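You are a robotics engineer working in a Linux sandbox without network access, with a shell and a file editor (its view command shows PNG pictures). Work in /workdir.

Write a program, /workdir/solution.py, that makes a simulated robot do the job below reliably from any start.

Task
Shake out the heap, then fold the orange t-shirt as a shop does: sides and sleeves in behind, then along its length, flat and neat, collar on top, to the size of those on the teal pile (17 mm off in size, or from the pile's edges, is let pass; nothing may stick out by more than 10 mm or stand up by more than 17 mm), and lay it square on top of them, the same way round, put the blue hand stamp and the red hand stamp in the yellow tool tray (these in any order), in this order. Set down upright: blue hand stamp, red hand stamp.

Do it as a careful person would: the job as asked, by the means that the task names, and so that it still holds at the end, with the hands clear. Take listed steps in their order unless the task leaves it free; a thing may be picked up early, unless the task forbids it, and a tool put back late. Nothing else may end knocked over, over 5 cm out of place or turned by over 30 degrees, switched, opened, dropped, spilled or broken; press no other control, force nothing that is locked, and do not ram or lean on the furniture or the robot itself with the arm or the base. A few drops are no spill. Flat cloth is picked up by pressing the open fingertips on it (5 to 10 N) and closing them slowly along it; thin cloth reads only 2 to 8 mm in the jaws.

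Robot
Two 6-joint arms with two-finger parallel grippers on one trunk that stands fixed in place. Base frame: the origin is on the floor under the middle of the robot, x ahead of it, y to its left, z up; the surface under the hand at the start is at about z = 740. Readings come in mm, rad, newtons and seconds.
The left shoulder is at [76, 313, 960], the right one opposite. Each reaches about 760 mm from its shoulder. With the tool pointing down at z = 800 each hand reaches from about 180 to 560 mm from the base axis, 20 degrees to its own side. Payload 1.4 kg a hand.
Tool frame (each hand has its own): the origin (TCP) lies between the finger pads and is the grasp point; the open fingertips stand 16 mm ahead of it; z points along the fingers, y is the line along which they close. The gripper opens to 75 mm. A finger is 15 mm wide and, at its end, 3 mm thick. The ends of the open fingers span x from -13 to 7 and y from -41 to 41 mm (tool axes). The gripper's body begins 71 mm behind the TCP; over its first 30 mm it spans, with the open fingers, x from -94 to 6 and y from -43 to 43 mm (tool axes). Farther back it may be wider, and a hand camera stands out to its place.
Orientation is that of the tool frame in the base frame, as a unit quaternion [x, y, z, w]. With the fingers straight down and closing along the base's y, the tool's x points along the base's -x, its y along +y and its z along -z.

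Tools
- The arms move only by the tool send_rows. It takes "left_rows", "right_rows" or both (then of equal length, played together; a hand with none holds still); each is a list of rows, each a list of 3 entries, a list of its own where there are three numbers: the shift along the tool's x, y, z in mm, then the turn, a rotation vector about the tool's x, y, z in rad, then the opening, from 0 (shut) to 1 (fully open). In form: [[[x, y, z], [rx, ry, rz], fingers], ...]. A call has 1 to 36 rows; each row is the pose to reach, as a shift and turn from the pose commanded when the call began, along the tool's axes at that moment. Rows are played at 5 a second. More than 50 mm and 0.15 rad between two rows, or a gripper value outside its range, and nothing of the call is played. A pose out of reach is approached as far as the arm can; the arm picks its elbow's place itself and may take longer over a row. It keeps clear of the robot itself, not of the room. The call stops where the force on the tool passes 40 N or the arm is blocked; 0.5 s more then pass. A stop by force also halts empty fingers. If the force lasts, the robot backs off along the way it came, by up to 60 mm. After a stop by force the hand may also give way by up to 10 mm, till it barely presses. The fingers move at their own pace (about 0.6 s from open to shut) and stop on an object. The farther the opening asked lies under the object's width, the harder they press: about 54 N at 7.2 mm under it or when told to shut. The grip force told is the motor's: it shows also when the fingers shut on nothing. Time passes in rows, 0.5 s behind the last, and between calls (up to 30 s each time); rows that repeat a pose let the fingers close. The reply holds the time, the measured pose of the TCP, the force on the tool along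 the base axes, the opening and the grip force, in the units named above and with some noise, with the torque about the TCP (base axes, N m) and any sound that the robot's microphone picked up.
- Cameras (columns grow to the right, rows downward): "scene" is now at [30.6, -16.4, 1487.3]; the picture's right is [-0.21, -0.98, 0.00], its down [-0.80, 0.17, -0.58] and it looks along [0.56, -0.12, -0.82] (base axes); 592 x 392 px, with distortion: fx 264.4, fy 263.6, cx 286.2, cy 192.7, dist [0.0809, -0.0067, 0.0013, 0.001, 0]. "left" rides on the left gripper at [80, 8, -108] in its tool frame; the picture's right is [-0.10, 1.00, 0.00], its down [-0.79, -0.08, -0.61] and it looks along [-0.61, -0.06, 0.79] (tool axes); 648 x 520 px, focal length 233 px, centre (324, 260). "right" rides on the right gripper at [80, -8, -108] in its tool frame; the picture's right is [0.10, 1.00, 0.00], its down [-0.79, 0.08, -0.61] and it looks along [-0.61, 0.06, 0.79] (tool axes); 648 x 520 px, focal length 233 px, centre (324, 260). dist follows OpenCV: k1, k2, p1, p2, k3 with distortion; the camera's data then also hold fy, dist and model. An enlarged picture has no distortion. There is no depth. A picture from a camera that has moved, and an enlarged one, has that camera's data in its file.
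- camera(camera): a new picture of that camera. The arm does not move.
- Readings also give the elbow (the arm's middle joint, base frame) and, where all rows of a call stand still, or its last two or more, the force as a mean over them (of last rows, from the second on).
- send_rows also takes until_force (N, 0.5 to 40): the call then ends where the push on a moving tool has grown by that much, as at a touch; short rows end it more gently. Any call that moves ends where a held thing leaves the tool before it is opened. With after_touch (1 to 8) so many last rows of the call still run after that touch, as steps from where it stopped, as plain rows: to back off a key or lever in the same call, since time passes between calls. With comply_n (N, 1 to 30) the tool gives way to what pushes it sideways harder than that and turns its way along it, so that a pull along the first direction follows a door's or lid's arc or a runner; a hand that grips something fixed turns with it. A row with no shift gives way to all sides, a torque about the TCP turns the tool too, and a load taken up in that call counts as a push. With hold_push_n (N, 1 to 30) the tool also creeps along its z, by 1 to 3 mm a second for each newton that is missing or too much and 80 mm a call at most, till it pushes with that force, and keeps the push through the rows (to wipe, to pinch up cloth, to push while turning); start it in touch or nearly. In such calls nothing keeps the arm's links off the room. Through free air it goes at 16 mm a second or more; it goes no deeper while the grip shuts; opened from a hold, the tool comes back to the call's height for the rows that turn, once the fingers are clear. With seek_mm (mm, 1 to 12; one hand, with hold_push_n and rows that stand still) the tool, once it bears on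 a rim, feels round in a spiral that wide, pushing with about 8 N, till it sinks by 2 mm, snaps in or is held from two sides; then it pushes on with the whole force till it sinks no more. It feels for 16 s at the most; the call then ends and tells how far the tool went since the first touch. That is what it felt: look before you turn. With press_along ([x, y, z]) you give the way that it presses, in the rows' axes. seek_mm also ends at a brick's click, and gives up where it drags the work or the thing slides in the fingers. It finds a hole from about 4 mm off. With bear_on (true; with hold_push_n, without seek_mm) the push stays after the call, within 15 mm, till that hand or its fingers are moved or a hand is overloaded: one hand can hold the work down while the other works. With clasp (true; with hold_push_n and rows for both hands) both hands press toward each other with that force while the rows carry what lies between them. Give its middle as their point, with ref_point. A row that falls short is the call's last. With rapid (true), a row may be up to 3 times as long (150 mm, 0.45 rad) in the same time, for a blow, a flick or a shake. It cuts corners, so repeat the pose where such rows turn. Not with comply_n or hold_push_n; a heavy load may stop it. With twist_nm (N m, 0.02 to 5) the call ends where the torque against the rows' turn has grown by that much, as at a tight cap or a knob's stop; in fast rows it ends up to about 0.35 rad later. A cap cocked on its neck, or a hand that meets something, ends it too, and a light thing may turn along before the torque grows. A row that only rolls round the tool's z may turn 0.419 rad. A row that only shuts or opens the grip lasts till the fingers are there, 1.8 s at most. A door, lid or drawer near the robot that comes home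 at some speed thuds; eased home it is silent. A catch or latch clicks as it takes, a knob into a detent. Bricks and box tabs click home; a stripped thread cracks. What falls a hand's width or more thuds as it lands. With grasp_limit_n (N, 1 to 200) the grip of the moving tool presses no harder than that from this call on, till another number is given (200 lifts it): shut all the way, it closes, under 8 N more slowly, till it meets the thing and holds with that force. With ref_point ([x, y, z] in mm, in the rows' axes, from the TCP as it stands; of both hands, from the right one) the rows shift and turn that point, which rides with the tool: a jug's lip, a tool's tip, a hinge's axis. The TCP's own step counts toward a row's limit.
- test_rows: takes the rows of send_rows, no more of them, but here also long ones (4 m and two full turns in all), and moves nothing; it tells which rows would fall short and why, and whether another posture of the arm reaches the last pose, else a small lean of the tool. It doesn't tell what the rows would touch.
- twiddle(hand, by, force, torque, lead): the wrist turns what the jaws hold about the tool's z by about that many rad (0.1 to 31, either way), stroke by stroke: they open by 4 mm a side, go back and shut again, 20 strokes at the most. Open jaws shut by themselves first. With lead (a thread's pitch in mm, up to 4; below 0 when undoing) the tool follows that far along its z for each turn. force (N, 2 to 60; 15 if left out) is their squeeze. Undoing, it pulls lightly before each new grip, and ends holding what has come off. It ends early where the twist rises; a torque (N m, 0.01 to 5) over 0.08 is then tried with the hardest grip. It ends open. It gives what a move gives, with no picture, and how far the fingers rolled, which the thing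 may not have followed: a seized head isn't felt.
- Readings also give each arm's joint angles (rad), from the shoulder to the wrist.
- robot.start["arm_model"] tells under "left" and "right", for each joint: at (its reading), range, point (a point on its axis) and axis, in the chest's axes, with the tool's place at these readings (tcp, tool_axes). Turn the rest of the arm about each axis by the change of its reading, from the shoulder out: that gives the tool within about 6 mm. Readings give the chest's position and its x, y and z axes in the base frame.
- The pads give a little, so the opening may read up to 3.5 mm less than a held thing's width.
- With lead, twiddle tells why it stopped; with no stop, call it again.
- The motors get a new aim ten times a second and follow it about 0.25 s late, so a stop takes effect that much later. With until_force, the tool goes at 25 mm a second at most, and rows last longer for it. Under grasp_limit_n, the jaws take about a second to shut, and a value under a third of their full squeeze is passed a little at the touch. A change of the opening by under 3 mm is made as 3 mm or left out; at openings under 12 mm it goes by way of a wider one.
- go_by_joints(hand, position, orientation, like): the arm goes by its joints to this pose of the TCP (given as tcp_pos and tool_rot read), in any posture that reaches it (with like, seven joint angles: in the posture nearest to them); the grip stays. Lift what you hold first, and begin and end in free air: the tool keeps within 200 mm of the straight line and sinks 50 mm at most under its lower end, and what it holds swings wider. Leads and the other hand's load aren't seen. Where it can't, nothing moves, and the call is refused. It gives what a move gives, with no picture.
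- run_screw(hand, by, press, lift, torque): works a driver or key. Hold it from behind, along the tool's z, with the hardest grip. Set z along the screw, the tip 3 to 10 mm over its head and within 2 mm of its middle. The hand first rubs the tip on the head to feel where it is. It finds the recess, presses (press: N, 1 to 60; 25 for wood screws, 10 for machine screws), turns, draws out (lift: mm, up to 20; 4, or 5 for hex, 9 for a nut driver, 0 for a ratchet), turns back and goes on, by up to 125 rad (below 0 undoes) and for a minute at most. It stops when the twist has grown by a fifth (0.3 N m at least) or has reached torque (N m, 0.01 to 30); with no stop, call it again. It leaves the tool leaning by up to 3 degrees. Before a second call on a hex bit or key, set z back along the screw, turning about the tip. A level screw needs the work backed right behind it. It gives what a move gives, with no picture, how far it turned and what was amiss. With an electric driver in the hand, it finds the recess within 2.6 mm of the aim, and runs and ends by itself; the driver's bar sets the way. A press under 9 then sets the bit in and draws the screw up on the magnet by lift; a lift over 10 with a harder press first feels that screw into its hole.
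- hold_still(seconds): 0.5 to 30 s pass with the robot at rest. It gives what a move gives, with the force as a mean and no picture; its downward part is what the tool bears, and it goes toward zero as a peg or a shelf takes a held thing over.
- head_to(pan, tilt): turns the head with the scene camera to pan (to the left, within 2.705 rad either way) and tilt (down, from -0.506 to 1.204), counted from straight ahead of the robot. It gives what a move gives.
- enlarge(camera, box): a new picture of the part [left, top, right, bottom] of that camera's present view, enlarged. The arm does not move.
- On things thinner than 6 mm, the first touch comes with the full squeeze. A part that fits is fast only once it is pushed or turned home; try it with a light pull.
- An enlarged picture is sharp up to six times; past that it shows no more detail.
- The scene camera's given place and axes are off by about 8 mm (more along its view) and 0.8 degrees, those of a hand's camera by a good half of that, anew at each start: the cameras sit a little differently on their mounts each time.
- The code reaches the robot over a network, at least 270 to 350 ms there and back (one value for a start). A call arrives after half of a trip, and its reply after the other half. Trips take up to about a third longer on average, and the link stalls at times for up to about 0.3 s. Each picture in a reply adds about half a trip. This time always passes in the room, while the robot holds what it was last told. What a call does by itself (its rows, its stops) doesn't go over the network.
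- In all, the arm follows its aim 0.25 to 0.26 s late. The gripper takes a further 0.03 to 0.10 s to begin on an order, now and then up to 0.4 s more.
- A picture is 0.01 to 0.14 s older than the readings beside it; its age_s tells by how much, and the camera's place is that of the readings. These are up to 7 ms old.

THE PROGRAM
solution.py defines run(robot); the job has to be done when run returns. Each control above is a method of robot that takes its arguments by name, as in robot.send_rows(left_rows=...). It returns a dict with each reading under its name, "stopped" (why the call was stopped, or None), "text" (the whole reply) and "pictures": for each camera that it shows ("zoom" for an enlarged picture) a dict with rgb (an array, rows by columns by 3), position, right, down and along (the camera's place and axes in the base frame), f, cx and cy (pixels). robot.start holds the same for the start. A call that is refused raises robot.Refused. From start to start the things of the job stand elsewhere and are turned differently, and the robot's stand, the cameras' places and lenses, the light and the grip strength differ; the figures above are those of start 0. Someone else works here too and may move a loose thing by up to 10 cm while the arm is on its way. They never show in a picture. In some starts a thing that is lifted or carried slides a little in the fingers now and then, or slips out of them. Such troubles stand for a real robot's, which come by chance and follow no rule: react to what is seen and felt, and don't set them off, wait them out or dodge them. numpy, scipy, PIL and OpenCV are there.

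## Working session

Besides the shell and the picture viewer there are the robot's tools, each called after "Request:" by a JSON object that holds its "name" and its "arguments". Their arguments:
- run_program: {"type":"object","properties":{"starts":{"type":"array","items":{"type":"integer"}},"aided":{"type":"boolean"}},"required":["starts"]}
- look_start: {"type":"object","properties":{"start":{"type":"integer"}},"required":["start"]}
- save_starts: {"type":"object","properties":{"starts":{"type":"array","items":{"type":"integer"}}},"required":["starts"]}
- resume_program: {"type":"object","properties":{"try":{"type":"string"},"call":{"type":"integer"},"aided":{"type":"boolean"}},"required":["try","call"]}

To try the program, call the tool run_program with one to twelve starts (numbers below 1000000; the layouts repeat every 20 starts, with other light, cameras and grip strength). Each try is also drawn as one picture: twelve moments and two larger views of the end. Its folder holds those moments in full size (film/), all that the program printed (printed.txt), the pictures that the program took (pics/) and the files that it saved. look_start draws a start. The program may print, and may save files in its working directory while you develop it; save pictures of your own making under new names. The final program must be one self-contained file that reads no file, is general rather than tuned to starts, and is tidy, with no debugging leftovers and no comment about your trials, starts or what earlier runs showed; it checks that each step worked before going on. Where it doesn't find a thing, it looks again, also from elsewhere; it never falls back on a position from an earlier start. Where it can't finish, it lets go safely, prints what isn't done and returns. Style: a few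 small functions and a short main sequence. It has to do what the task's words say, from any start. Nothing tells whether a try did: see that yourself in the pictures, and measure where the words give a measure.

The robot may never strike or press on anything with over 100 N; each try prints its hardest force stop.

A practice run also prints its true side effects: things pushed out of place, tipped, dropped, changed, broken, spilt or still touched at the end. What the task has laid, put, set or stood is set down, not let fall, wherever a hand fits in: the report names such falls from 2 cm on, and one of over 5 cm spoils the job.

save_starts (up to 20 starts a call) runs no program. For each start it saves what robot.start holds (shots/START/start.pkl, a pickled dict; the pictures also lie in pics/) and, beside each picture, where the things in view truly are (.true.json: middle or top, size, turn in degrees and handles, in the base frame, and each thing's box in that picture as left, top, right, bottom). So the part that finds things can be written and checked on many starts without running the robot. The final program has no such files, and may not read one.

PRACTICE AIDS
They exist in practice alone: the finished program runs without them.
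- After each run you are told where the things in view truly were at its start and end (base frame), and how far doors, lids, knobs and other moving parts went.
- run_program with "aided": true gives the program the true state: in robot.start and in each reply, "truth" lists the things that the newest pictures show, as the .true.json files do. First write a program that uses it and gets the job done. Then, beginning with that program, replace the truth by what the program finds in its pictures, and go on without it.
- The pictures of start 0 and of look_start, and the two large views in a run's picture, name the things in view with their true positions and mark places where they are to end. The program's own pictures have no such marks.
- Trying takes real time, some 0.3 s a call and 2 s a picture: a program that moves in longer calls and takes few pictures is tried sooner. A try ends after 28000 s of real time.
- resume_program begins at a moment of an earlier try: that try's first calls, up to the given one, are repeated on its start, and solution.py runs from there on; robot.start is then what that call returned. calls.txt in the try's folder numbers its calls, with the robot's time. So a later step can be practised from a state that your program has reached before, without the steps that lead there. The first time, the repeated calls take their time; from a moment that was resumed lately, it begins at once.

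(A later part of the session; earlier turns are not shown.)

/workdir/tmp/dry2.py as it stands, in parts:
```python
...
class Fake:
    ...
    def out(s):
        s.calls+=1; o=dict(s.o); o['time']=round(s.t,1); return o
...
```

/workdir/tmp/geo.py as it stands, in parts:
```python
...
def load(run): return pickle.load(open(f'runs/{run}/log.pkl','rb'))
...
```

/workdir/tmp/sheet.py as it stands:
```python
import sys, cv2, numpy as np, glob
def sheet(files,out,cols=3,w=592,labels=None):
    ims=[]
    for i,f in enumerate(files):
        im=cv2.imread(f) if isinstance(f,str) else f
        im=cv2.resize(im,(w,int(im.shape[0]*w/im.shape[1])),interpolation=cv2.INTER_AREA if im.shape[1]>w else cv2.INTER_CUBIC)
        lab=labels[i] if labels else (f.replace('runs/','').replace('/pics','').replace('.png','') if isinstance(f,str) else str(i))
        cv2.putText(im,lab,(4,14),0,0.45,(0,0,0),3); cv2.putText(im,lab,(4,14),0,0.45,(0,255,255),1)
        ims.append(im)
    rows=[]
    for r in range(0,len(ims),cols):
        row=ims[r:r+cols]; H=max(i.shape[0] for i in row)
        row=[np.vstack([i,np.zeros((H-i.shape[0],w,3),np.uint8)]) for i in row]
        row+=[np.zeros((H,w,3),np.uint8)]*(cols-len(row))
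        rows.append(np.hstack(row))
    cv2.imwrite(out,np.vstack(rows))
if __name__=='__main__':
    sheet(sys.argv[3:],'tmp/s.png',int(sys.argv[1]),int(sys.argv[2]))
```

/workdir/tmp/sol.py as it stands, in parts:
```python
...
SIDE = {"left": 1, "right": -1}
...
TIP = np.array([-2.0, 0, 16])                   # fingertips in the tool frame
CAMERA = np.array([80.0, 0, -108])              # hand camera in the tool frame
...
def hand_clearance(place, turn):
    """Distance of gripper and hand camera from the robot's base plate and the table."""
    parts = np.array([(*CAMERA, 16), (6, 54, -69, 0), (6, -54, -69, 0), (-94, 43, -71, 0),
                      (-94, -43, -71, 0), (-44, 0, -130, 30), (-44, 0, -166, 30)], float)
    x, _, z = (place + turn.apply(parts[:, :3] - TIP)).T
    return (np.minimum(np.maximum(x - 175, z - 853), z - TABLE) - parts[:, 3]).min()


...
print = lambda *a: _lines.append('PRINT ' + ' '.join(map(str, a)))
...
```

View /workdir/tmp/s.png

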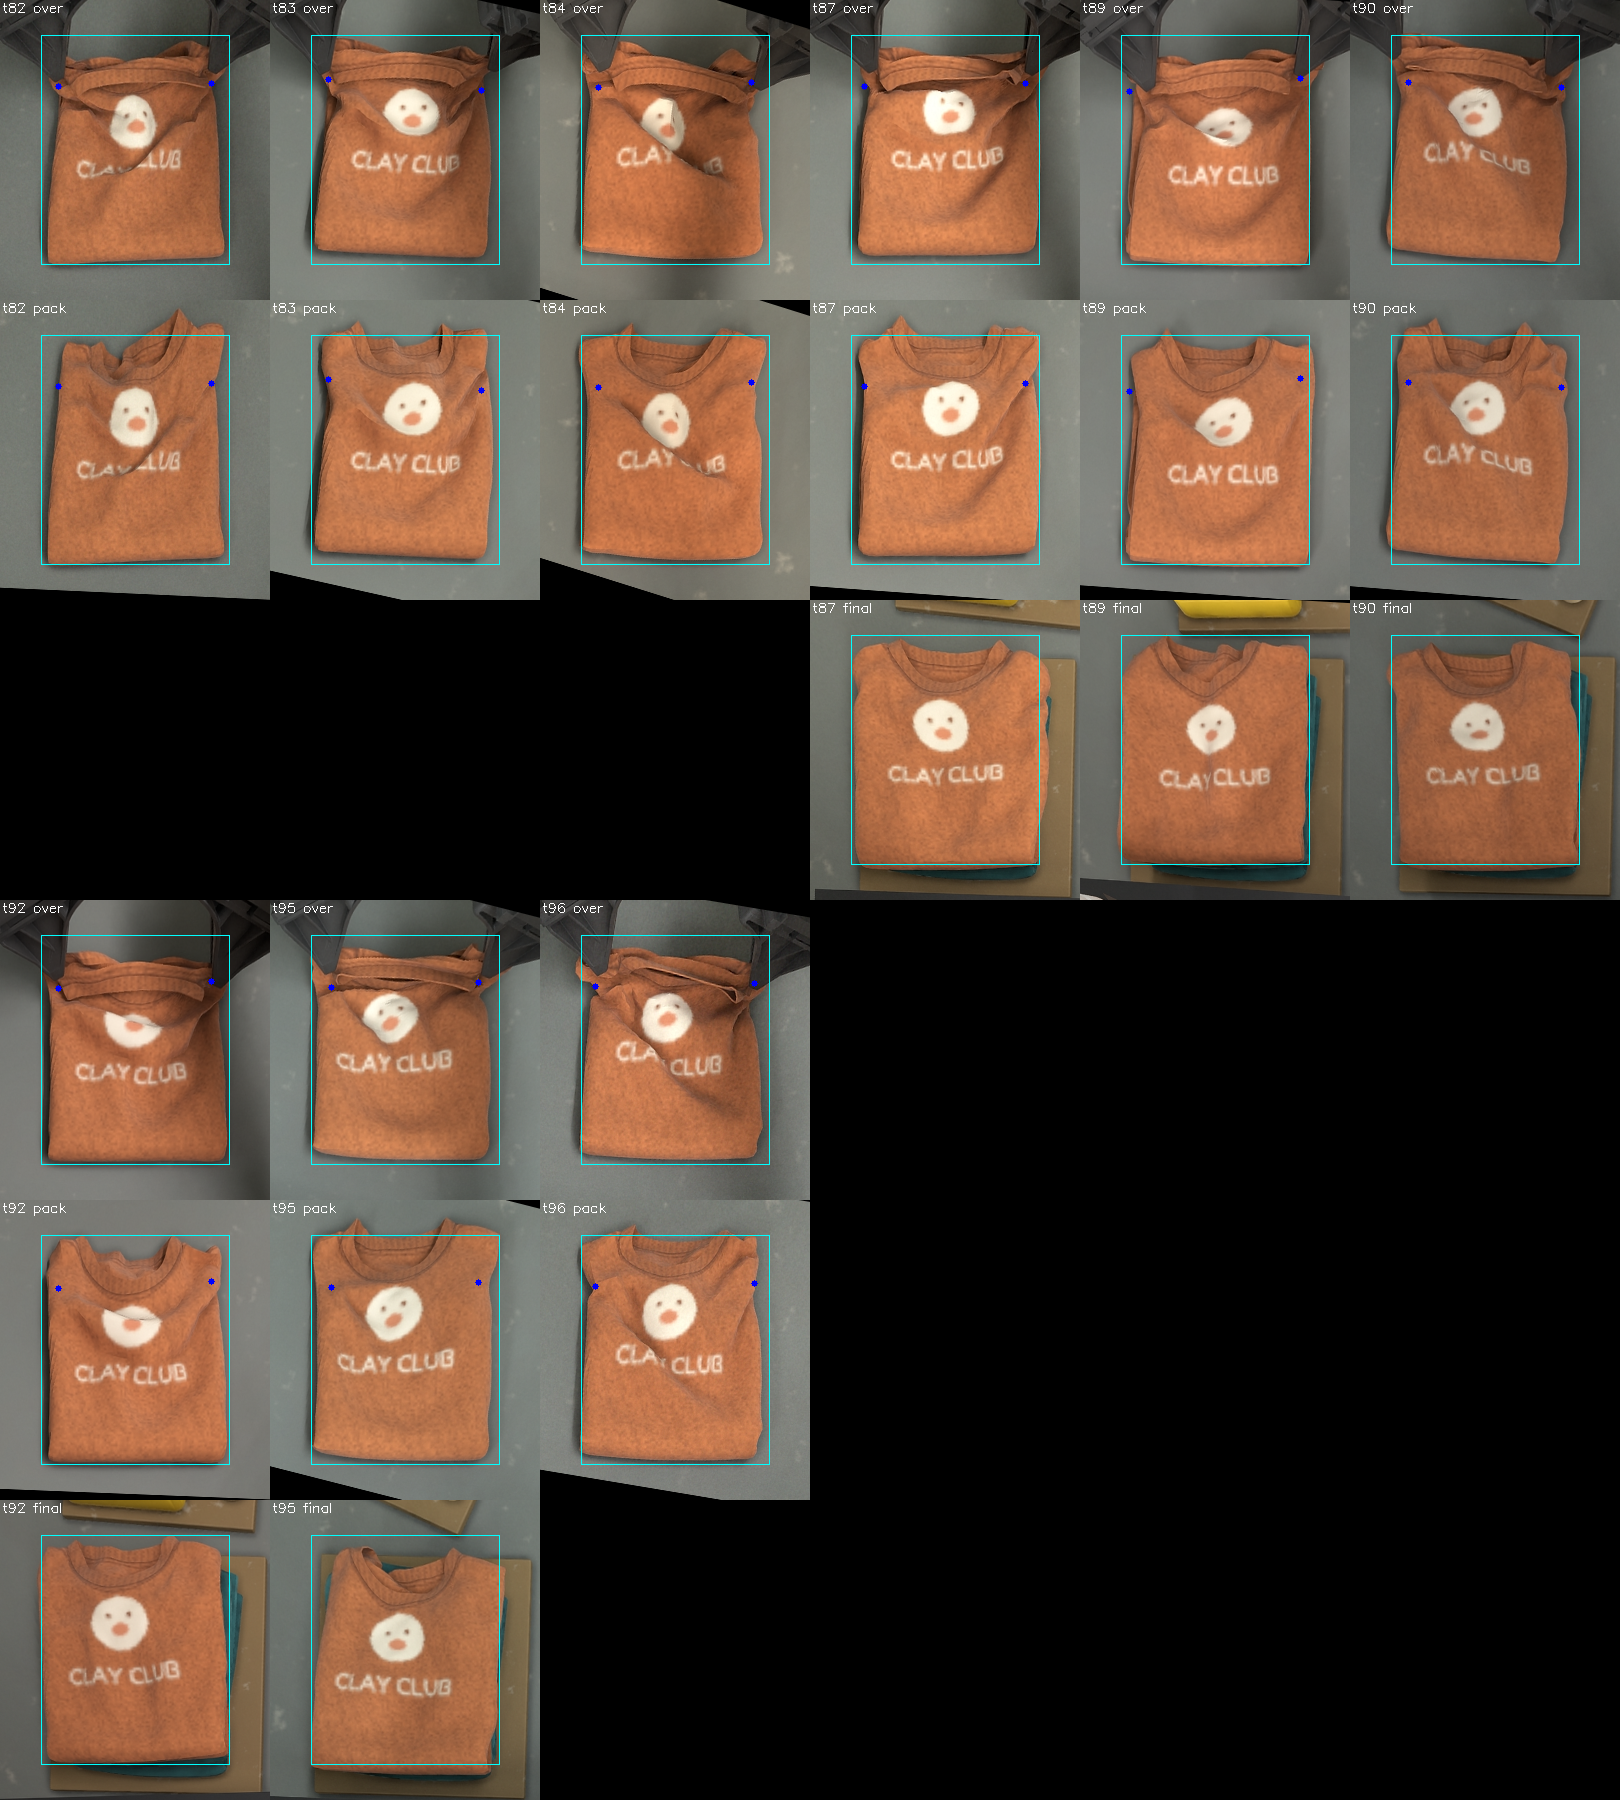

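```bash
cd /workdir && grep -n -A14 -m1 "land:" runs/063_start96/log.txt | sed -E 's/ side \[.*fold \[[^]]*\]//' | cut -c1-260; echo ...; awk '/^\[138\|/,/^\[146\|/' runs/063_start96/log.txt | sed -E 's/ side \[.*fold \[[^]]*\]//' | cut -c1-330;  sed -n '/^\[139|/,/^\[147|/p' runs/063_start96/log.txt | cut -c1-330 | head -30; echo; grep -E "lettering" runs/063_start80/log.txt; sed -n '/Starting the shirt again/,$p' runs/063_start86/log.txt | grep -E "pinched|register|truth" | cut -c1-200 | head -40
```

```text
292:      land: -0.79 14.97 turned 0.06 [(([104.2, -58.1]), 836), (([97.9, 65.4]), 839)]
293-      square [[218, 106], [21, 69], [48, -87], [229, -70]] neck [35. -6.] z 823.00 top 871.00
294-[136|86] send_rows real 20s t=353.5 
295-        l goal [320. 382. 990.] z [ 0.1 -0.4 -0.9] err [-1.6 -5.1 -4.2] F [-0.3 -1.4 -1.1] gap 7.8
296-        r goal [310. 248. 990.] z [ 0.1  0.6 -0.8] err [ 0.3  4.5 -9.5] F [-2.2 -3.2 -2.5] gap 7.4
297-[137|87] send_rows real 18s t=355.3 
298-        l goal [ 237.  403. 1000.] z [ 0.2 -0.3 -0.9] err [ 0.6 -5.7  1.1] F [ 0.1 -1.1 -0.8] gap 7.7
299-        r goal [ 222.  270. 1000.] z [ 0.1  0.5 -0.8] err [  1.9   3.5 -12.7] F [-0.2  1.2 -1. ] gap 7.4
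300-[138|88] send_rows real 32s t=358.7 
301-        l goal [347. 391. 832.] z [ 0.3 -0.7 -0.6] err [-10.7  -8.1   3.1] F [-1.8 -1.7  0.2] gap 7.6
302-        r goal [332. 258. 832.] z [ 0.5  0.6 -0.6] err [-3.1  2.1 10.2] F [-1.2  0.   0. ] gap 7.4
303-      land: 8.97 -1.59 turned 0.09 [(([113.6, -69.3]), 835), (([111.3,  53.8]), 842)]
304-      square [[231, 91], [35, 61], [57, -97], [239, -85]] neck [ 46. -15.] z 823.00 top 871.00
305-[140|89] send_rows real 24s t=361.6 
306-        l goal [313. 395. 990.] z [ 0.1 -0.4 -0.9] err [-3.9 -5.6 -4.6] F [-0.1  0.  -1.4] gap 7.6
...
[138|88] send_rows real 32s t=358.7 
        l goal [347. 391. 832.] z [ 0.3 -0.7 -0.6] err [-10.7  -8.1   3.1] F [-1.8 -1.7  0.2] gap 7.6
        r goal [332. 258. 832.] z [ 0.5  0.6 -0.6] err [-3.1  2.1 10.2] F [-1.2  0.   0. ] gap 7.4
      land: 8.97 -1.59 turned 0.09 [(([113.6, -69.3]), 835), (([111.3,  53.8]), 842)]
      square [[231, 91], [35, 61], [57, -97], [239, -85]] neck [ 46. -15.] z 823.00 top 871.00
[140|89] send_rows real 24s t=361.6 
        l goal [313. 395. 990.] z [ 0.1 -0.4 -0.9] err [-3.9 -5.6 -4.6] F [-0.1  0.  -1.4] gap 7.6
        r goal [298. 261. 990.] z [ 0.1  0.6 -0.8] err [ 0.7  2.7 -2.5] F [-0.6  2.9 -1. ] gap 7.4
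[141|90] send_rows real 16s t=363.3 
        l goal [ 240.  404. 1000.] z [ 0.2 -0.3 -0.9] err [-1.6 -4.6 -0.1] F [ 1.4 -0.1 -0.2] gap 7.5
        r goal [ 218.  272. 1000.] z [ 0.1  0.5 -0.8] err [ 3.1  5.5 -9.8] F [0.3 1.6 0. ] gap 7.4
[142|91] send_rows real 29s t=366.4 ["right hand out of reach, approached as far as the arm can: row 11 (row 11: the arm would meet the robot's body; short by 12.0 mm and 0.0 rad)"]
        l goal [349. 385. 832.] z [ 0.3 -0.7 -0.6] err [-11.3  -8.1   2.3] F [-2.  -1.7  1. ] gap 7.5
        r goal [326. 253. 832.] z [ 0.5  0.6 -0.6] err [-9.4  6.2 20.8] F [-0.4  1.8 -0.1] gap 7.4
[143|92] send_rows real 9s t=367.6 ["right hand out of reach, approached as far as the arm can: row 1 (row 1: the arm would meet the robot's body; short by 24.0 mm and 0.035 rad)"]
        l goal [349. 385. 832.] z [ 0.3 -0.7 -0.6] err [-4.  -4.3  0.6] F [-3.6 -4.6  1. ] gap 7.5
        r goal [326. 253. 832.] z [ 0.5  0.6 -0.6] err [-8.1  6.4 21.6] F [ 0.2  1.4 -0.7] gap 7.4
PRINT Starting the shirt again: a place is out of the arm's reach
[144|93] send_rows real 27s t=373.2 
        l goal [310. 540. 965.] z [ 0.2  0.2 -1. ] err [ 5.4  5.3 -1. ] F [-2.3 -1.2 -1.7] gap 74.5
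        r goal [ 305. -400.  965.] z [ 0.3 -0.1 -1. ] err [5.  0.1 6.9] F [-1.6  1.6 -0.9] gap 75.0
      truth [[335, 300, 798], [316, 285, 796], [338, 273, 792], [306, 275, 820]] neck [373.0, 280.0, 792.0] open 0.25 top 857.00 rect [[380, 214, 808], [416, 369, 799], [209, 408, 810], [188, 233, 802]]
[148|94] send_rows real 7s t=378.2 
        l goal [292. 321. 818.] z [-0.2 -0.  -1. ] err [17.7 15.5 -3. ] F [0.4 0.1 2.2] gap 55.5
[149|95] send_rows real 38s t=380.4 
        l goal [275. 306. 783.] z [-0.2 -0.  -1. ] err [21.  19.  15.3] F [ 0.4  3.3 18.9] gap 55.2
[150|96] send_rows real 96s t=389.2 
        l goal [274. 306. 792.] z [-0.2 -0.  -1. ] err [18.9 11.6  0.7] F [2.8 0.7 7.4] gap 7.4
      pinched left miss [-4.6 -3.6] z 792.91 gap 7.40 offset [-10.3 -10.9   5. ] view 0.94 knack 0 push 18.90
[151|97] send_rows real 52s t=397.4 
        l goal [380.  -6. 844.] z [ 0.  0. -1.] err [ 11.   11.3 -25.5] F [ 4.5 -3.5  0.5] gap 6.6
[152|98] send_rows real 10s t=398.8 
        l goal [380.  49. 775.] z [ 0.  0. -1.] err [ 16.5  10.4 -18.7] F [ 2.4 -3.   1.9] gap 6.6
[153|99] send_rows real 13s t=403.2 
Traceback (most recent call last):
  File "solution.py", line 1255, in do_shirt
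    raise Mishap("the shirt lies outside the lane")
<run_path>.Mishap: the shirt lies outside the lane

During handling of the above exception, another exception occurred:

Traceback (most recent call last):
  File "solution.py", line 1358, in run
    try: _run(_Logged(robot))
         ~~~~^^^^^^^^^^^^^^^^
  File "solution.py", line 1291, in experiment
    main(robot)
    ~~~~^^^^^^^
  File "solution.py", line 1284, in run
    step(rig, *arguments)
    ~~~~^^^^^^^^^^^^^^^^^
  File "solution.py", line 1258, in do_shirt
    fetch(rig, y, pile)
    ~~~~~^^^^^^^^^^^^^^
  File "solution.py", line 779, in fetch
    let_go(rig)
    ~~~~~~^^^^^
  File "solution.py", line 678, in let_go
    return rig.move({hand: Goal(gap=max(36, rig.aim[hand].gap)) for hand in hands}, REST, rig.shifted(vec(0, 0, 40), hands, rows=2),
           ~~~~~~~~^^^^^^^^^^^^^^^^^^^^^^^^^^^^^^^^^^^^^^^^^^^^^^^^^^^^^^^^^^^^^^^^^^^^^^^^^^^^^^^^^^^^^^^^^^^^^^^^^^^^^^^^^^^^^^^^^
  File "solution.py", line 276, in move
    played, short = self.send(rows[:36], rapid)
                    ~~~~~~~~~^^^^^^^^^^^^^^^^^^
  File "solution.py", line 257, in send
    reply = self.call("send_rows", **arguments)
  File "solution.py", line 193, in call
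    reply = getattr(self.robot, name)(**arguments)
  File "solution.py", line 1353, in call
    if o.get('time', 0) > CAP[0]: CAP[0] = 1e9; raise TimeoutError('cap')
                                                ^^^^^^^^^^^^^^^^^^^^^^^^^
TimeoutError: cap


      lettering 624 4.56
      lettering 732 5.80
      truth [[671, -3, 749], [678, -21, 754], [363, 9, 764], [336, 21, 757]] neck [259.0, -20.0, 742.0] open 0.48 top 772.00 rect [[286, -113, 757], [685, -86, 753], [678, 69, 754], [259, 60, 744]]
      register left [1.5 7.5] differ 0.010 offset [2.5 9.8 0. ] hand off spot [ 2.4 -7.2]
      register left [3. 0.] differ 0.024 offset [ 4.  17.2 -1.8] hand off spot [-6.8  0. ]
      register left [-1.5 -1.5] differ 0.022 offset [ 7.  17.2 -1.8] hand off spot [0.3 0.5]
      pinched left miss [ 0.1 -0. ] z 744.03 gap 4.70 offset [ 6.  16.2 -1.8] view 0.94 knack 0 push 6.00
      register right [ 0. 12.] differ 0.016 offset [-7.5 16.6  0. ] hand off spot [  3.3 -13. ]
      register right [ 0. -3.] differ 0.021 offset [-7.5 28.6 -0.6] hand off spot [0.  3.1]
      pinched right miss [-0.  -3.1] z 747.68 gap 3.40 offset [-7.5 25.6 -0.6] view 0.94 knack 0 push 4.40
      truth [[660, -8, 749], [657, -180, 742], [338, -52, 754], [370, -12, 753]] neck [261.0, -50.0, 767.0] open 0.56 top 788.00 rect [[657, -180, 742], [659, 50, 742], [271, 47, 777], [268, -159, 777
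      truth [[654, -6, 749], [655, -181, 742], [330, -61, 752], [361, -20, 753]] neck [249.0, -79.0, 745.0] open 0.57 top 786.00 rect [[258, -164, 770], [655, -181, 742], [651, 52, 742], [244, 2, 742]
      register left [-1.5 -6. ] differ 0.059 offset [ 2.5 10.5 -5. ] hand off spot [2.7 4. ]
      pinched left miss [-2.7 -4. ] z 746.24 gap 0.00 offset [ 1.   4.5 -5. ] view 0.33 knack 0 push 5.20
      register left [ 0.  -4.5] differ 0.055 offset [ 1.   4.5 -3.2] hand off spot [12.6 -1.8]
      register left [ 0.  -1.5] differ 0.077 offset [ 1.   0.  -3.6] hand off spot [4.  0.3]
      pinched left miss [-4.   0.2] z 747.41 gap 0.00 offset [ 1.  -1.  -3.6] view 0.33 knack 1 push 6.80
      truth [[665, -12, 749], [651, -191, 742], [337, -72, 748], [381, -32, 753]] neck [254.0, -81.0, 742.0] open 0.55 top 786.00 rect [[257, -164, 770], [651, -191, 742], [659, 43, 742], [260, 8, 745
      pinched left miss [-1.  -2.8] z 750.82 gap 0.00 offset [ 2.5 10.5 -5. ] view 0.27 knack 2 push 10.80
      register left [ 1.5 -3. ] differ 0.041 offset [ 2.5 10.5 -2.9] hand off spot [15.9 -4.8]
      register left [ 1.5 -1.5] differ 0.032 offset [ 4.   7.5 -3.5] hand off spot [ 4.  -0.2]
      pinched left miss [-4.5  0.7] z 745.39 gap 0.00 offset [ 5.1  6.5 -3.5] view 0.29 knack 3 push 5.90
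      truth [[665, -17, 748], [650, -193, 742], [336, -73, 749], [380, -34, 753]] neck [253.0, -82.0, 742.0] open 0.55 top 786.00 rect [[256, -166, 771], [650, -193, 742], [659, 39, 742], [260, 7, 745
      register left [ 1.5 -6. ] differ 0.034 offset [ 2.5 10.5 -5. ] hand off spot [0.9 4.5]
      pinched left miss [-0.9 -4.5] z 743.53 gap 0.00 offset [ 4.   4.5 -5. ] view 0.29 knack 4 push 4.10
      register left [ 0. -3.] differ 0.030 offset [ 4.   4.5 -3.3] hand off spot [12.7 -3.9]
      register left [-1.5 -4.5] differ 0.029 offset [ 4.   1.5 -4.7] hand off spot [4.9 2.7]
      pinched left miss [-4.4 -1.3] z 748.28 gap 0.00 offset [ 3.  -1.6 -4.7] view 0.29 knack 5 push 7.20
```

```bash
cd /workdir && ls runs/063_start86/*.png | tail -42 | xargs -n1 basename | tr '\n' ' '; echo; ls runs/063_start80/*.png | xargs -n1 basename | grep -E "laid|flat" | tr '\n' ' '; python3 tmp/sheet.py 6 280 $(ls runs/063_start80/*.png | grep -E "laid|flat") $(ls runs/063_start86/*.png | awk -F/ '{n=substr($3,1,3)+0; if (n>106 && $3 ~ /pinch|laid/) print}' )
```

```text
043_regr.png 045_regr.png 054_laid.png 056_pinch.png 058_regl.png 060_regl.png 062_regl.png 064_regr.png 066_regr.png 073_flat.png 075_pinch.png 078_regl.png 080_regl.png 084_pinch.png 086_regl.png 088_regl.png 092_pinch.png 095_regr.png 099_pinch.png 101_regr.png 103_regr.png 107_strip.png 107_z_strip.png 111_pinch.png 113_regl.png 115_regl.png 117_regl.png 119_regr.png 121_regr.png 127_laid.png 129_pinch.png 132_regl.png 136_regl.png 138_regl.png 141_pinch.png 148_regl.png 150_regl.png 153_pinch.png 156_regl.png 160_regl.png 162_regl.png film.png 
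033_laid.png 052_flat.png 089_laid.png 103_laid.png 117_laid.png 133_laid.png 147_laid.png 164_laid.png 
```

View /workdir/tmp/s.png

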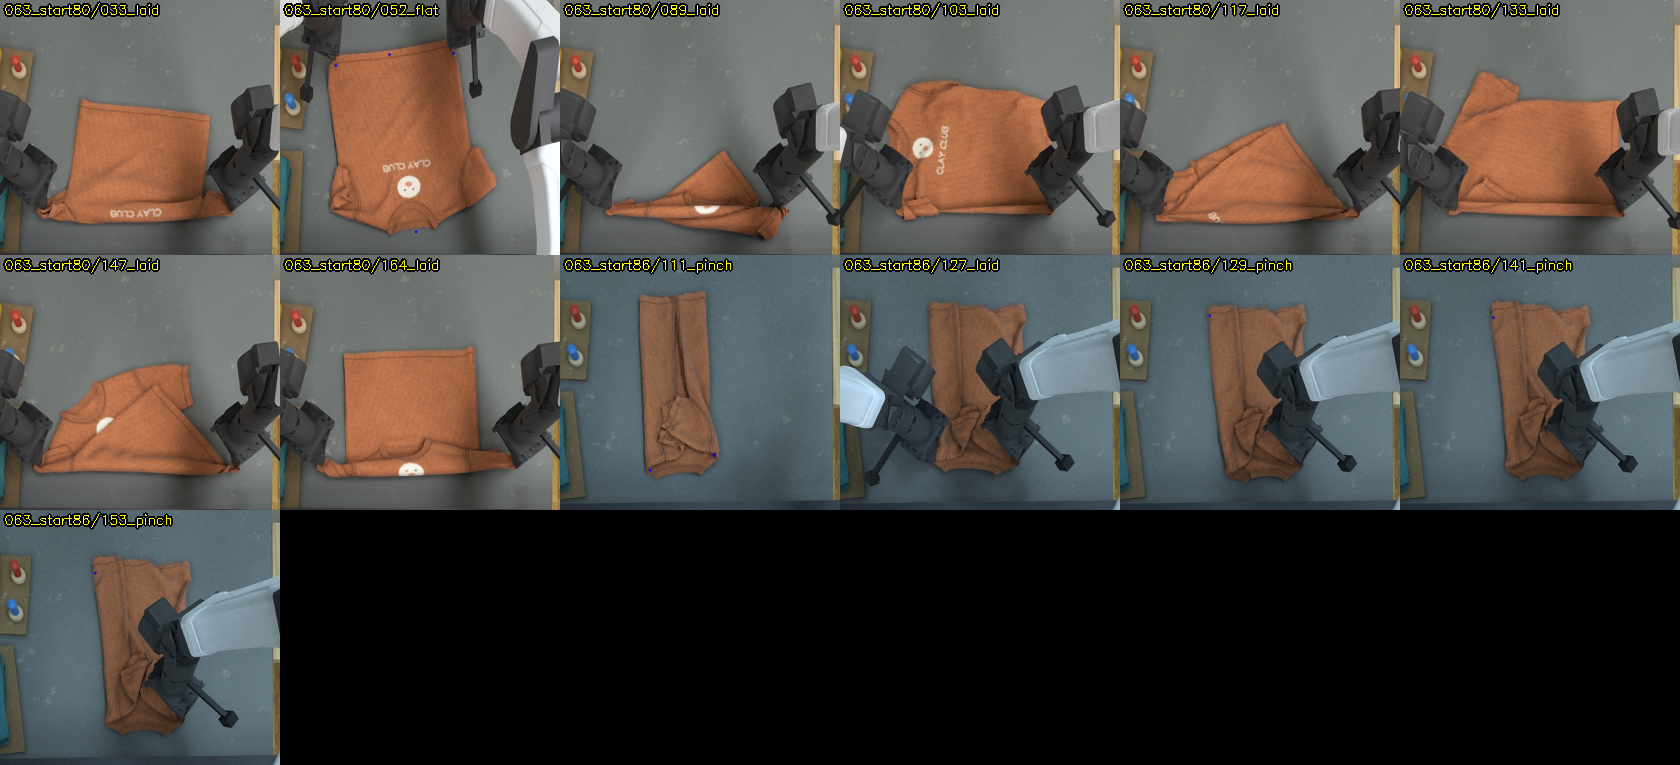

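```bash
cd /workdir && for s in 83 84 95 87 90; do echo $s; grep -E "land:|square" runs/063_start$s/log.txt | sed -E 's/ side \[.*fold \[[^]]*\]//' | tr -s ' ' | paste - - | cut -c1-230; done; python3 tmp/sheet.py 6 300 $(for s in 83 84 95; do ls runs/063_start$s/*_z_pack.png; ls runs/063_start$s/*_land.png | sed -n '1p' ;  ls runs/063_start$s/*_land.png | tail -3; ls runs/063_start$s/*_z_left.png; done)
```

```text
83
 land: 2.80 13.59 turned 0.22 [(([108.4, -55. ]), 839), (([103.8, 60. ]), 847)]	 square [[208, 112], [28, 70], [55, -81], [241, -60]] neck [ 44. -14.] z 823.00 top 877.00
 land: 7.44 1.62 turned 0.06 [(([107.8, -63. ]), 840), (([115. , 51.8]), 852)]	 square [[42, 72], [52, -85], [237, -84], [229, 92]] neck [ 47. -14.] z 825.00 top 878.00
 land: 5.02 4.62 turned 0.03 [(([103.2, -62.6]), 837), (([107.9, 52.5]), 847)]	 square [[34, 71], [48, -85], [233, -84], [228, 92]] neck [ 41. -15.] z 822.00 top 875.00
 land: -0.50 1.62 turned 0.02 [(([ 96.7, -65.8]), 836), (([101.1, 48.8]), 848)]	 square [[28, 67], [41, -88], [227, -85], [225, 90]] neck [ 35. -19.] z 822.00 top 874.00
 land: -3.49 3.12 turned 0.04 [(([ 88.7, -66.3]), 816), (([95.1, 47.9]), 828)]	 square [[24, 62], [21, -79], [222, -86], [222, 90]] neck [ 40. -19.] z 811.00 top 849.00
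 square [[17, 64], [21, -88], [226, -86], [229, 89]] neck [ 42. -15.] z 807.00 top 829.00	
84
 land: 5.35 -2.13 turned -0.16 [(([107.7, -60.3]), 834), (([103.4, 61.2]), 839)]	 square [[52, 96], [45, -73], [213, -94], [242, 86]] neck [34. 16.] z 825.00 top 885.00
 land: 9.83 -3.76 turned -0.06 [(([116. , -62.7]), 834), (([101.6, 57.3]), 839)]	 square [[239, 95], [47, 88], [57, -81], [229, -91]] neck [38. 6.] z 824.00 top 884.00
 land: 3.85 -1.99 turned -0.04 [(([107.2, -62.9]), 833), (([91.5, 57.2]), 837)]	 square [[229, 96], [38, 87], [48, -82], [228, -90]] neck [29. 5.] z 823.00 top 882.00
 land: 0.47 -0.77 turned -0.03 [(([102.5, -62.1]), 832), (([87., 57.]), 837)]	 square [[226, 97], [34, 87], [44, -81], [228, -89]] neck [25. 5.] z 823.00 top 883.00
 land: -6.71 0.86 turned -0.04 [(([ 93.9, -64.6]), 812), (([80.4, 54.8]), 817)]	 square [[221, 97], [17, 81], [35, -78], [222, -89]] neck [21. 4.] z 812.00 top 846.00
 square [[223, 98], [21, 100], [31, -90], [224, -89]] neck [14. 6.] z 807.00 top 835.00	
95
 land: 14.35 10.19 turned 0.24 [(([119.8, -48.3]), 841), (([110.8, 53.1]), 849)]	 square [[215, 107], [37, 62], [56, -71], [258, -64]] neck [ 52. -22.] z 826.00 top 878.00
 land: 3.92 1.38 turned 0.15 [(([111.8, -53.9]), 842), (([113.6, 48.8]), 849)]	 square [[223, 92], [41, 66], [47, -71], [248, -82]] neck [ 47. -19.] z 826.00 top 878.00
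 land: 9.20 1.85 turned 0.06 [(([113.2, -49.5]), 841), (([123.2, 52.4]), 850)]	 square [[236, 88], [52, 76], [46, -62], [245, -90]] neck [51. -8.] z 826.00 top 879.00
 land: 4.34 2.88 turned 0.05 [(([105.6, -49.6]), 840), (([114.7, 52.8]), 848)]	 square [[232, 88], [44, 77], [39, -61], [241, -89]] neck [43. -9.] z 825.00 top 877.00
 land: 2.48 3.59 turned 0.03 [(([101.4, -49.2]), 839), (([111.6, 52.9]), 849)]	 square [[231, 88], [41, 77], [34, -60], [237, -89]] neck [40. -6.] z 825.00 top 878.00
 land: -0.93 2.33 turned 0.02 [(([ 96.3, -51.8]), 838), (([107.5, 50.3]), 850)]	 square [[229, 87], [37, 75], [30, -63], [233, -90]] neck [35. -8.] z 825.00 top 879.00
 land: -6.88 3.35 turned -0.01 [(([ 87.6, -49.9]), 820), (([98.9, 50.7]), 828)]	 square [[225, 86], [25, 72], [15, -58], [225, -91]] neck [33. -7.] z 814.00 top 855.00
 square [[231, 86], [29, 94], [17, -69], [229, -90]] neck [31. -6.] z 808.00 top 834.00	 square [[237, 86], [28, 99], [15, -71], [233, -90]] neck [28. -5.] z 803.00 top 824.00
87
 land: 4.36 -1.84 turned 0.11 [(([111.2, -57. ]), 838), (([109. , 60.3]), 842)]	 square [[227, 95], [38, 78], [54, -95], [241, -80]] neck [ 34. -15.] z 822.00 top 876.00
 land: 9.10 1.12 turned 0.02 [(([114.1, -51.7]), 838), (([118.5, 65.8]), 844)]	 square [[239, 93], [50, 88], [55, -86], [239, -85]] neck [39. -5.] z 822.00 top 876.00
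 land: 3.53 2.70 turned 0.02 [(([103.7, -52.2]), 835), (([106.7, 63.9]), 843)]	 square [[231, 92], [38, 87], [45, -88], [235, -85]] neck [28. -7.] z 820.00 top 873.00
 land: -0.72 2.58 turned 0.04 [(([ 99. , -54.9]), 835), (([103.2, 62. ]), 844)]	 square [[226, 92], [34, 85], [40, -89], [232, -85]] neck [24. -8.] z 821.00 top 873.00
 land: -4.64 4.24 turned 0.05 [(([ 90.1, -55.4]), 814), (([97.1, 60.8]), 823)]	 square [[222, 91], [34, 93], [24, -88], [228, -86]] neck [17. -6.] z 809.00 top 845.00
 square [[225, 91], [29, 96], [20, -88], [228, -86]] neck [14. -1.] z 805.00 top 830.00	 square [[231, 90], [26, 97], [15, -87], [231, -86]] neck [11. 1.] z 802.00 top 820.00
90
 land: 13.57 1.76 turned 0.08 [(([114.1, -47.6]), 839), (([109.4, 53.7]), 850)]	 square [[236, 99], [50, 73], [62, -94], [246, -75]] neck [ 52. -17.] z 824.00 top 875.00
 land: 14.80 1.72 turned 0.04 [(([112.7, -47.3]), 841), (([111.7, 54.3]), 850)]	 square [[240, 96], [54, 76], [60, -92], [244, -79]] neck [ 52. -14.] z 823.00 top 876.00
 land: 5.80 6.24 turned 0.06 [(([ 97.5, -49.4]), 837), (([95.6, 52.5]), 850)]	 square [[230, 95], [39, 74], [46, -94], [234, -81]] neck [ 36. -16.] z 823.00 top 874.00
 land: -1.45 6.24 turned 0.06 [(([ 90.6, -52.5]), 836), (([89.6, 49.3]), 850)]	 square [[224, 92], [33, 71], [39, -97], [228, -83]] neck [ 30. -19.] z 823.00 top 873.00
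 land: -6.20 7.55 turned 0.09 [(([ 81.2, -53.3]), 818), (([82. , 49.6]), 829)]	 square [[218, 90], [26, 68], [27, -97], [222, -85]] neck [ 26. -18.] z 812.00 top 850.00
 square [[228, 91], [18, 77], [26, -101], [224, -84]] neck [ 20. -10.] z 807.00 top 834.00	 square [[230, 90], [14, 77], [23, -101], [230, -84]] neck [ 18. -10.] z 803.00 top 821.00
```

View /workdir/tmp/s.png

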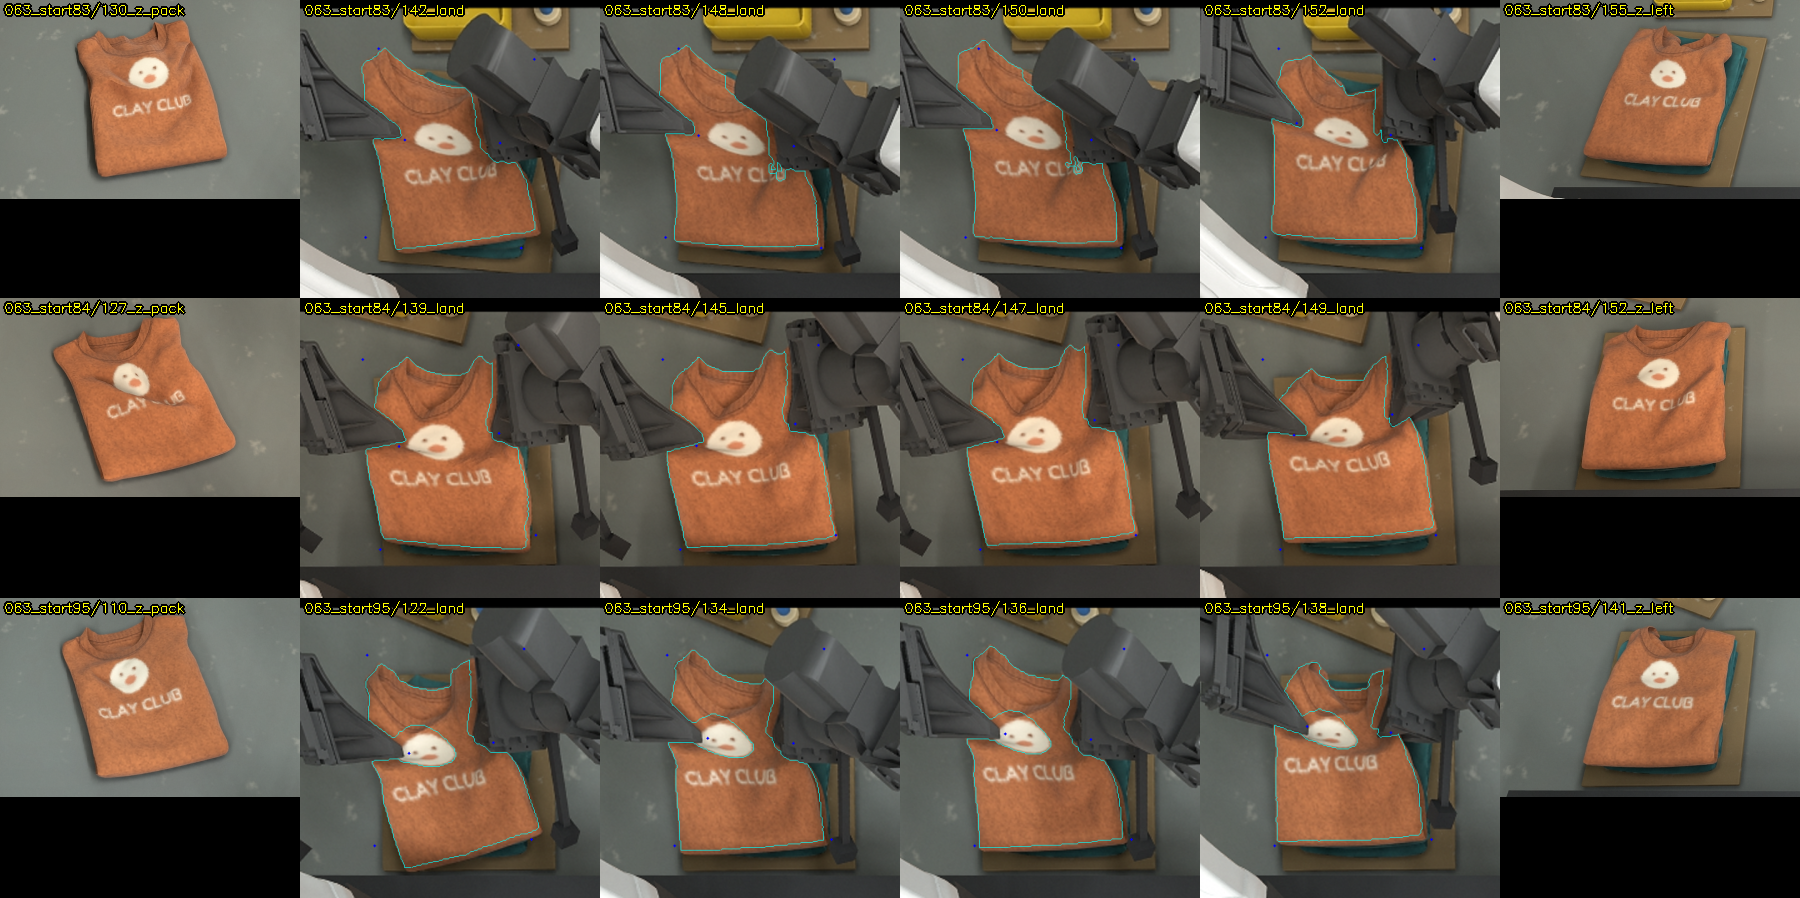

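```bash
cd /workdir && cat > tmp/r2.py <<'E'
import sys,glob,pickle,re; sys.path.insert(0,'tmp')
from sol import *
from builtins import print
for run in ('062','063'):
  for d in sorted(glob.glob(f'runs/{run}_start*')):
    S=pickle.load(open(d+'/rig.pkl','rb')); out=[]
    for k in sorted(k for k in S if k!='scene'):
        st,kept=pickle.loads(S[k]); a=st['aim']
        if 'hem' in kept and a['right'][2]==0 and a['right'][0][1]>100 and a['right'][0][2]<850:
            out.append(f"{k}:"+'/'.join(f"{hand_clearance(*a[h][:2]):.0f}" for h in SIDE)+str((a['right'][0]+a['right'][1].apply(CAMERA-TIP)).round()[[0,2]]))
    if out: print(d[5:],*out)
E
python3 tmp/r2.py | tr -d '.' | cut -c1-200; cat tmp/dry2.py | head -40
```

```text
062_start65 88:40/33[224 865] 91:44/29[220 865] 92:63/48[239 863] 93:87/70[261 873]
062_start68 88:42/52[243 894] 91:26/44[235 894] 92:39/59[250 892] 93:57/76[267 890]
062_start69 81:33/50[241 893] 84:26/46[237 893] 85:32/63[254 890]
062_start71 89:14/28[219 871] 92:21/11[202 871] 93:31/21[212 869] 94:34/23[214 869] 95:57/46[237 889]
062_start74 86:13/34[225 865] 89:7/42[233 865] 90:26/61[252 863] 91:49/82[273 872]
062_start78 72:36/53[244 893] 75:42/36[227 893] 76:46/41[232 891] 77:50/45[236 891] 78:68/62[253 890]
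063_start83 89:40/19[210 867] 92:47/-0[191 867] 93:55/7[198 865] 94:60/13[204 865] 95:83/36[227 884]
063_start84 88:13/37[228 865] 91:2/47[238 865] 92:6/57[248 863] 93:10/61[252 863] 94:33/84[275 883]
063_start87 86:22/33[224 866] 89:27/18[209 866] 90:36/27[218 864] 91:39/31[222 864] 92:63/54[245 883]
063_start89 75:20/39[230 865] 78:9/30[221 865] 79:16/38[229 863] 80:19/40[231 863] 81:42/64[255 882]
063_start90 90:25/30[221 865] 93:32/23[214 865] 94:47/38[229 863] 95:53/44[235 863] 96:77/67[258 883]
063_start92 72:44/39[230 871] 73:55/50[241 869] 74:57/52[243 869] 75:81/76[267 889]
063_start95 75:22/36[227 865] 78:36/22[213 865] 81:44/3[194 865] 82:53/12[203 863] 83:57/17[208 863] 84:60/20[211 863] 85:83/43[234 883]
063_start96 85:43/19[210 865] 88:38/4[195 865] 91:46/-4[186 865] 92:46/-4[186 865]
"""kinematic stand-in for the new library"""
import sys, pickle, json, numpy as np, builtins, os
sys.path.insert(0,'/workdir'); os.makedirs('/tmp/dry',exist_ok=True); os.chdir('/tmp/dry')
import solution as S
from scipy.spatial.transform import Rotation as Rot
class Fake:
    Refused=ValueError
    def __init__(s,n):
        s.start=pickle.load(open(f'/workdir/shots/{n}/start.pkl','rb')); s.o=dict(s.start); s.t=0; s.calls=0
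        s.o['text']=''; s.o['stopped']=None; s.o['truth']=json.load(open(f'/workdir/shots/{n}/pics/000_scene.true.json'))['things']
        s.o['pictures']={**s.o['pictures'],'zoom':s.o['pictures']['scene']}
    def out(s):
        s.calls+=1; o=dict(s.o); o['time']=round(s.t,1); return o
    def camera(s,camera):
        o=s.out()
        if camera!='scene':
            p=dict(o['pictures'][camera]); R0=Rot.from_quat(s.start[camera+'_tool_rot']); R=Rot.from_quat(s.o[camera+'_tool_rot'])*R0.inv()
            p['position']=R.apply(p['position']-s.start[camera+'_tcp_pos'])+s.o[camera+'_tcp_pos']
            for k in ('right','down','along'): p[k]=R.apply(p[k])
            o['pictures']={camera:p}
        return o
    def send_rows(s,rapid=False,**k):
        path={h:[(np.array(s.o[h+'_tcp_pos'])+Rot.from_quat(s.o[h+'_tool_rot']).apply(S.TIP),Rot.from_quat(s.o[h+'_tool_rot']))]*37 for h in S.SIDE}
        bad=[]
        for h in S.SIDE:
            rows=k.get(h+'_rows')
            if not rows: continue
            p=np.array(s.o[h+'_tcp_pos']); r=Rot.from_quat(s.o[h+'_tool_rot']); a=np.zeros(3); w=Rot.identity(); f=3 if rapid else 1
            for i,(d,v,g) in enumerate(rows):
                d=np.array(d); v=Rot.from_rotvec(v)
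                if np.linalg.norm(d-a)>50*f or (w.inv()*v).magnitude()>0.15*f: print('ROW TOO LONG',h,i,np.linalg.norm(d-a),(w.inv()*v).magnitude())
                a,w=d,v; q=p+r.apply(d); R=r*v; tip=q+R.apply(S.TIP)
                path[h][i]=(tip,R); n=i+1
                c=S.hand_clearance(tip,R); m=S.posture(h,tip,R)[0]
                if c<5 or m<0.0: bad.append((round(m,2),round(c),h,i,tip.round(0)))
            s.o[h+'_tcp_pos']=q.tolist(); s.o[h+'_tool_rot']=R.as_quat().tolist(); s.o[h+'_finger_gap']=max(g*75,getattr(s,'thick',1.8))
        if bad: print('call',s.calls+1,len(bad),'rows; worst',min(bad,key=lambda b:min(b[0],b[1]/100)))
        cl=[S.arm_clearance(path['left'][i],path['right'][i]) for i in range(n)]
        if min(cl)<0: i=int(np.argmin(cl)); print('call',s.calls+1,'row',i,'ARMS',round(min(cl)),path['left'][i][0].round(0),path['right'][i][0].round(0))
        s.o['left_mean force']=s.o['right_mean force']=[0,0,5]
```

```bash
cd /workdir && grep -l "stood at" runs/0[4-6]*/log.txt | wc -l; grep -h -E "^PRINT" runs/05[5-9]*/log.txt runs/06*/log.txt | cut -c1-95 | sed -E 's/row [0-9]+/row N/' | sort | uniq -c | sort -rn | head -30; grep -h -E "gripped|stood at|stamp now" runs/061*/log.txt | tr -s ' ' | paste - - - | cut -c1-120; ls tmp/*.py | tr '\n' ' '
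```

```text
28
     19 PRINT Mishap in pinch: the right hand did not get hold of the cloth
     18 PRINT Mishap in pinch: a move was cut short (out of reach)
     14 PRINT Mishap in pinch: the left hand did not get hold of the cloth
     14 PRINT Mishap in pinch: the cloth is not where it was seen
     11 PRINT Starting the shirt again: the cloth could not be pinched up
      7 PRINT Mishap in pinch: a place is out of the arm's reach
      6 PRINT Starting the shirt again: the hem does not lie straight
      5 PRINT Starting the shirt again: a place is out of the arm's reach
      4 PRINT Starting the shirt again: the shirt does not lie as expected
      4 PRINT Mishap in pinch: a move was cut short (stopped in row N (left hand): the held thing left 
      3 PRINT Starting the shirt again: the shirt does not lie flat
      3 PRINT Starting the shirt again: a move was cut short (out of reach)
      2 PRINT Starting the stamp again: the hand did not close on the red stamp
      2 PRINT Starting the stamp again: the hand did not close on the blue stamp
      2 PRINT Starting the shirt again: the sides of the shirt are not folded in to the pile's width
      2 PRINT Starting the shirt again: the cloth lies out of reach
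      2 PRINT Mishap in pinch: a move was stopped in row N (left hand): the force on the tool passed it
      2 PRINT Mishap in pinch: a move was cut short (stopped in row N (right hand): the held thing left
      1 PRINT Starting the stamp again: the tray is not where it was seen
      1 PRINT Starting the shirt again: the shirt is not folded neatly to the pile's size
      1 PRINT Starting the shirt again: a move was stopped in row N (right hand): the force on the too
      1 PRINT Not done: the blue stamp does not stand in the tray
      1 PRINT Mishap in pinch: a move was stopped in row N (right hand): the force on the tool passed i
      1 PRINT Mishap in pinch: a move was cut short (stopped in row N (left hand): the force on the too
 gripped 20.10	 stood at [3.6 2.2 7. ]	 stamp now [27.6 8.5]
 gripped 20.10	 stood at [ 1.7 2.2 -0. ]	 stamp now [-37.5 1.2]
 gripped 19.20	 stood at [3.5 1.1 5. ]	 stamp now [43.9 6.2]
 gripped 20.00	 stood at [3. 2. 6.3]	 stamp now [-34.6 -4.3]
 gripped 20.00	 stood at [ 0.6 -1.1 -0.2]	 stamp now [28.3 3.4]
 gripped 20.20	 stood at [3.7 0.9 4.9]	 stamp now [-35.3 -0.7]
 gripped 20.20	 stood at [2.5 0.7 0.2]	 stamp now [26.4 4.9]
 gripped 19.90	 stood at [ 0.6 1.1 -0.6]	 stamp now [-44.6 -1. ]
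 gripped 19.80	 stood at [ 2.1 2.1 -0.5]	 stamp now [30.8 6.9]
 gripped 20.10	 stood at [ 1.7 1.5 -0.3]	 stamp now [-40.1 -0.9]
 gripped 20.30	 stood at [ 0.4 -0.2 -1.1]	 stamp now [31.3 2.9]
 gripped 20.30	 stood at [2.6 0.9 4.8]	 stamp now [-28.3 -2.3]
 gripped 19.80	 stood at [-2.9 -0.5 -1.4]	 stamp now [30.1 -0.9]
 gripped 19.30	 stood at [ 1.8 0.4 -0.3]	 stamp now [-33.9 -1.9]
 gripped 20.30	 stood at [2.2 0.6 1. ]	 stamp now [27.4 6.8]
 gripped 19.70	 stood at [0.5 2. 0. ]	 stamp now [-36.7 0. ]
 gripped 19.40	 stood at [2.9 1.2 3.5]	 stamp now [28.3 0.8]
 gripped 19.80	 stood at [ 1.2 1.9 -0.4]	 stamp now [-34.4 -0.2]
tmp/col.py tmp/coll.py tmp/comp.py tmp/comp2.py tmp/crop.py tmp/d1.py tmp/d2.py tmp/d3.py tmp/dry.py tmp/dry2.py tmp/dry3.py tmp/dry4.py tmp/dry5.py tmp/dry6.py tmp/e1.py tmp/e2.py tmp/e55.py tmp/e61.py tmp/e62.py tmp/e63.py tmp/e64.py tmp/e65.py tmp/ed.py tmp/ev.py tmp/ev2.py tmp/facetest.py tmp/far.py tmp/fin.py tmp/fitarm.py tmp/fitplate.py tmp/geo.py tmp/hc.py tmp/hemtest.py tmp/hemtest2.py tmp/k1.py tmp/k10.py tmp/k11.py tmp/k12.py tmp/k13.py tmp/k2.py tmp/k3.py tmp/k4.py tmp/k5.py tmp/k6.py tmp/k7.py tmp/k8.py tmp/k9.py tmp/lint.py tmp/m.py tmp/off1.py tmp/offs.py tmp/ortest.py tmp/pk.py tmp/press.py tmp/r1.py tmp/r2.py tmp/sheet.py tmp/sol.py tmp/stereo.py tmp/tc.py tmp/tilt.py tmp/traytest.py tmp/tt2.py tmp/tt3.py tmp/w.py 
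```

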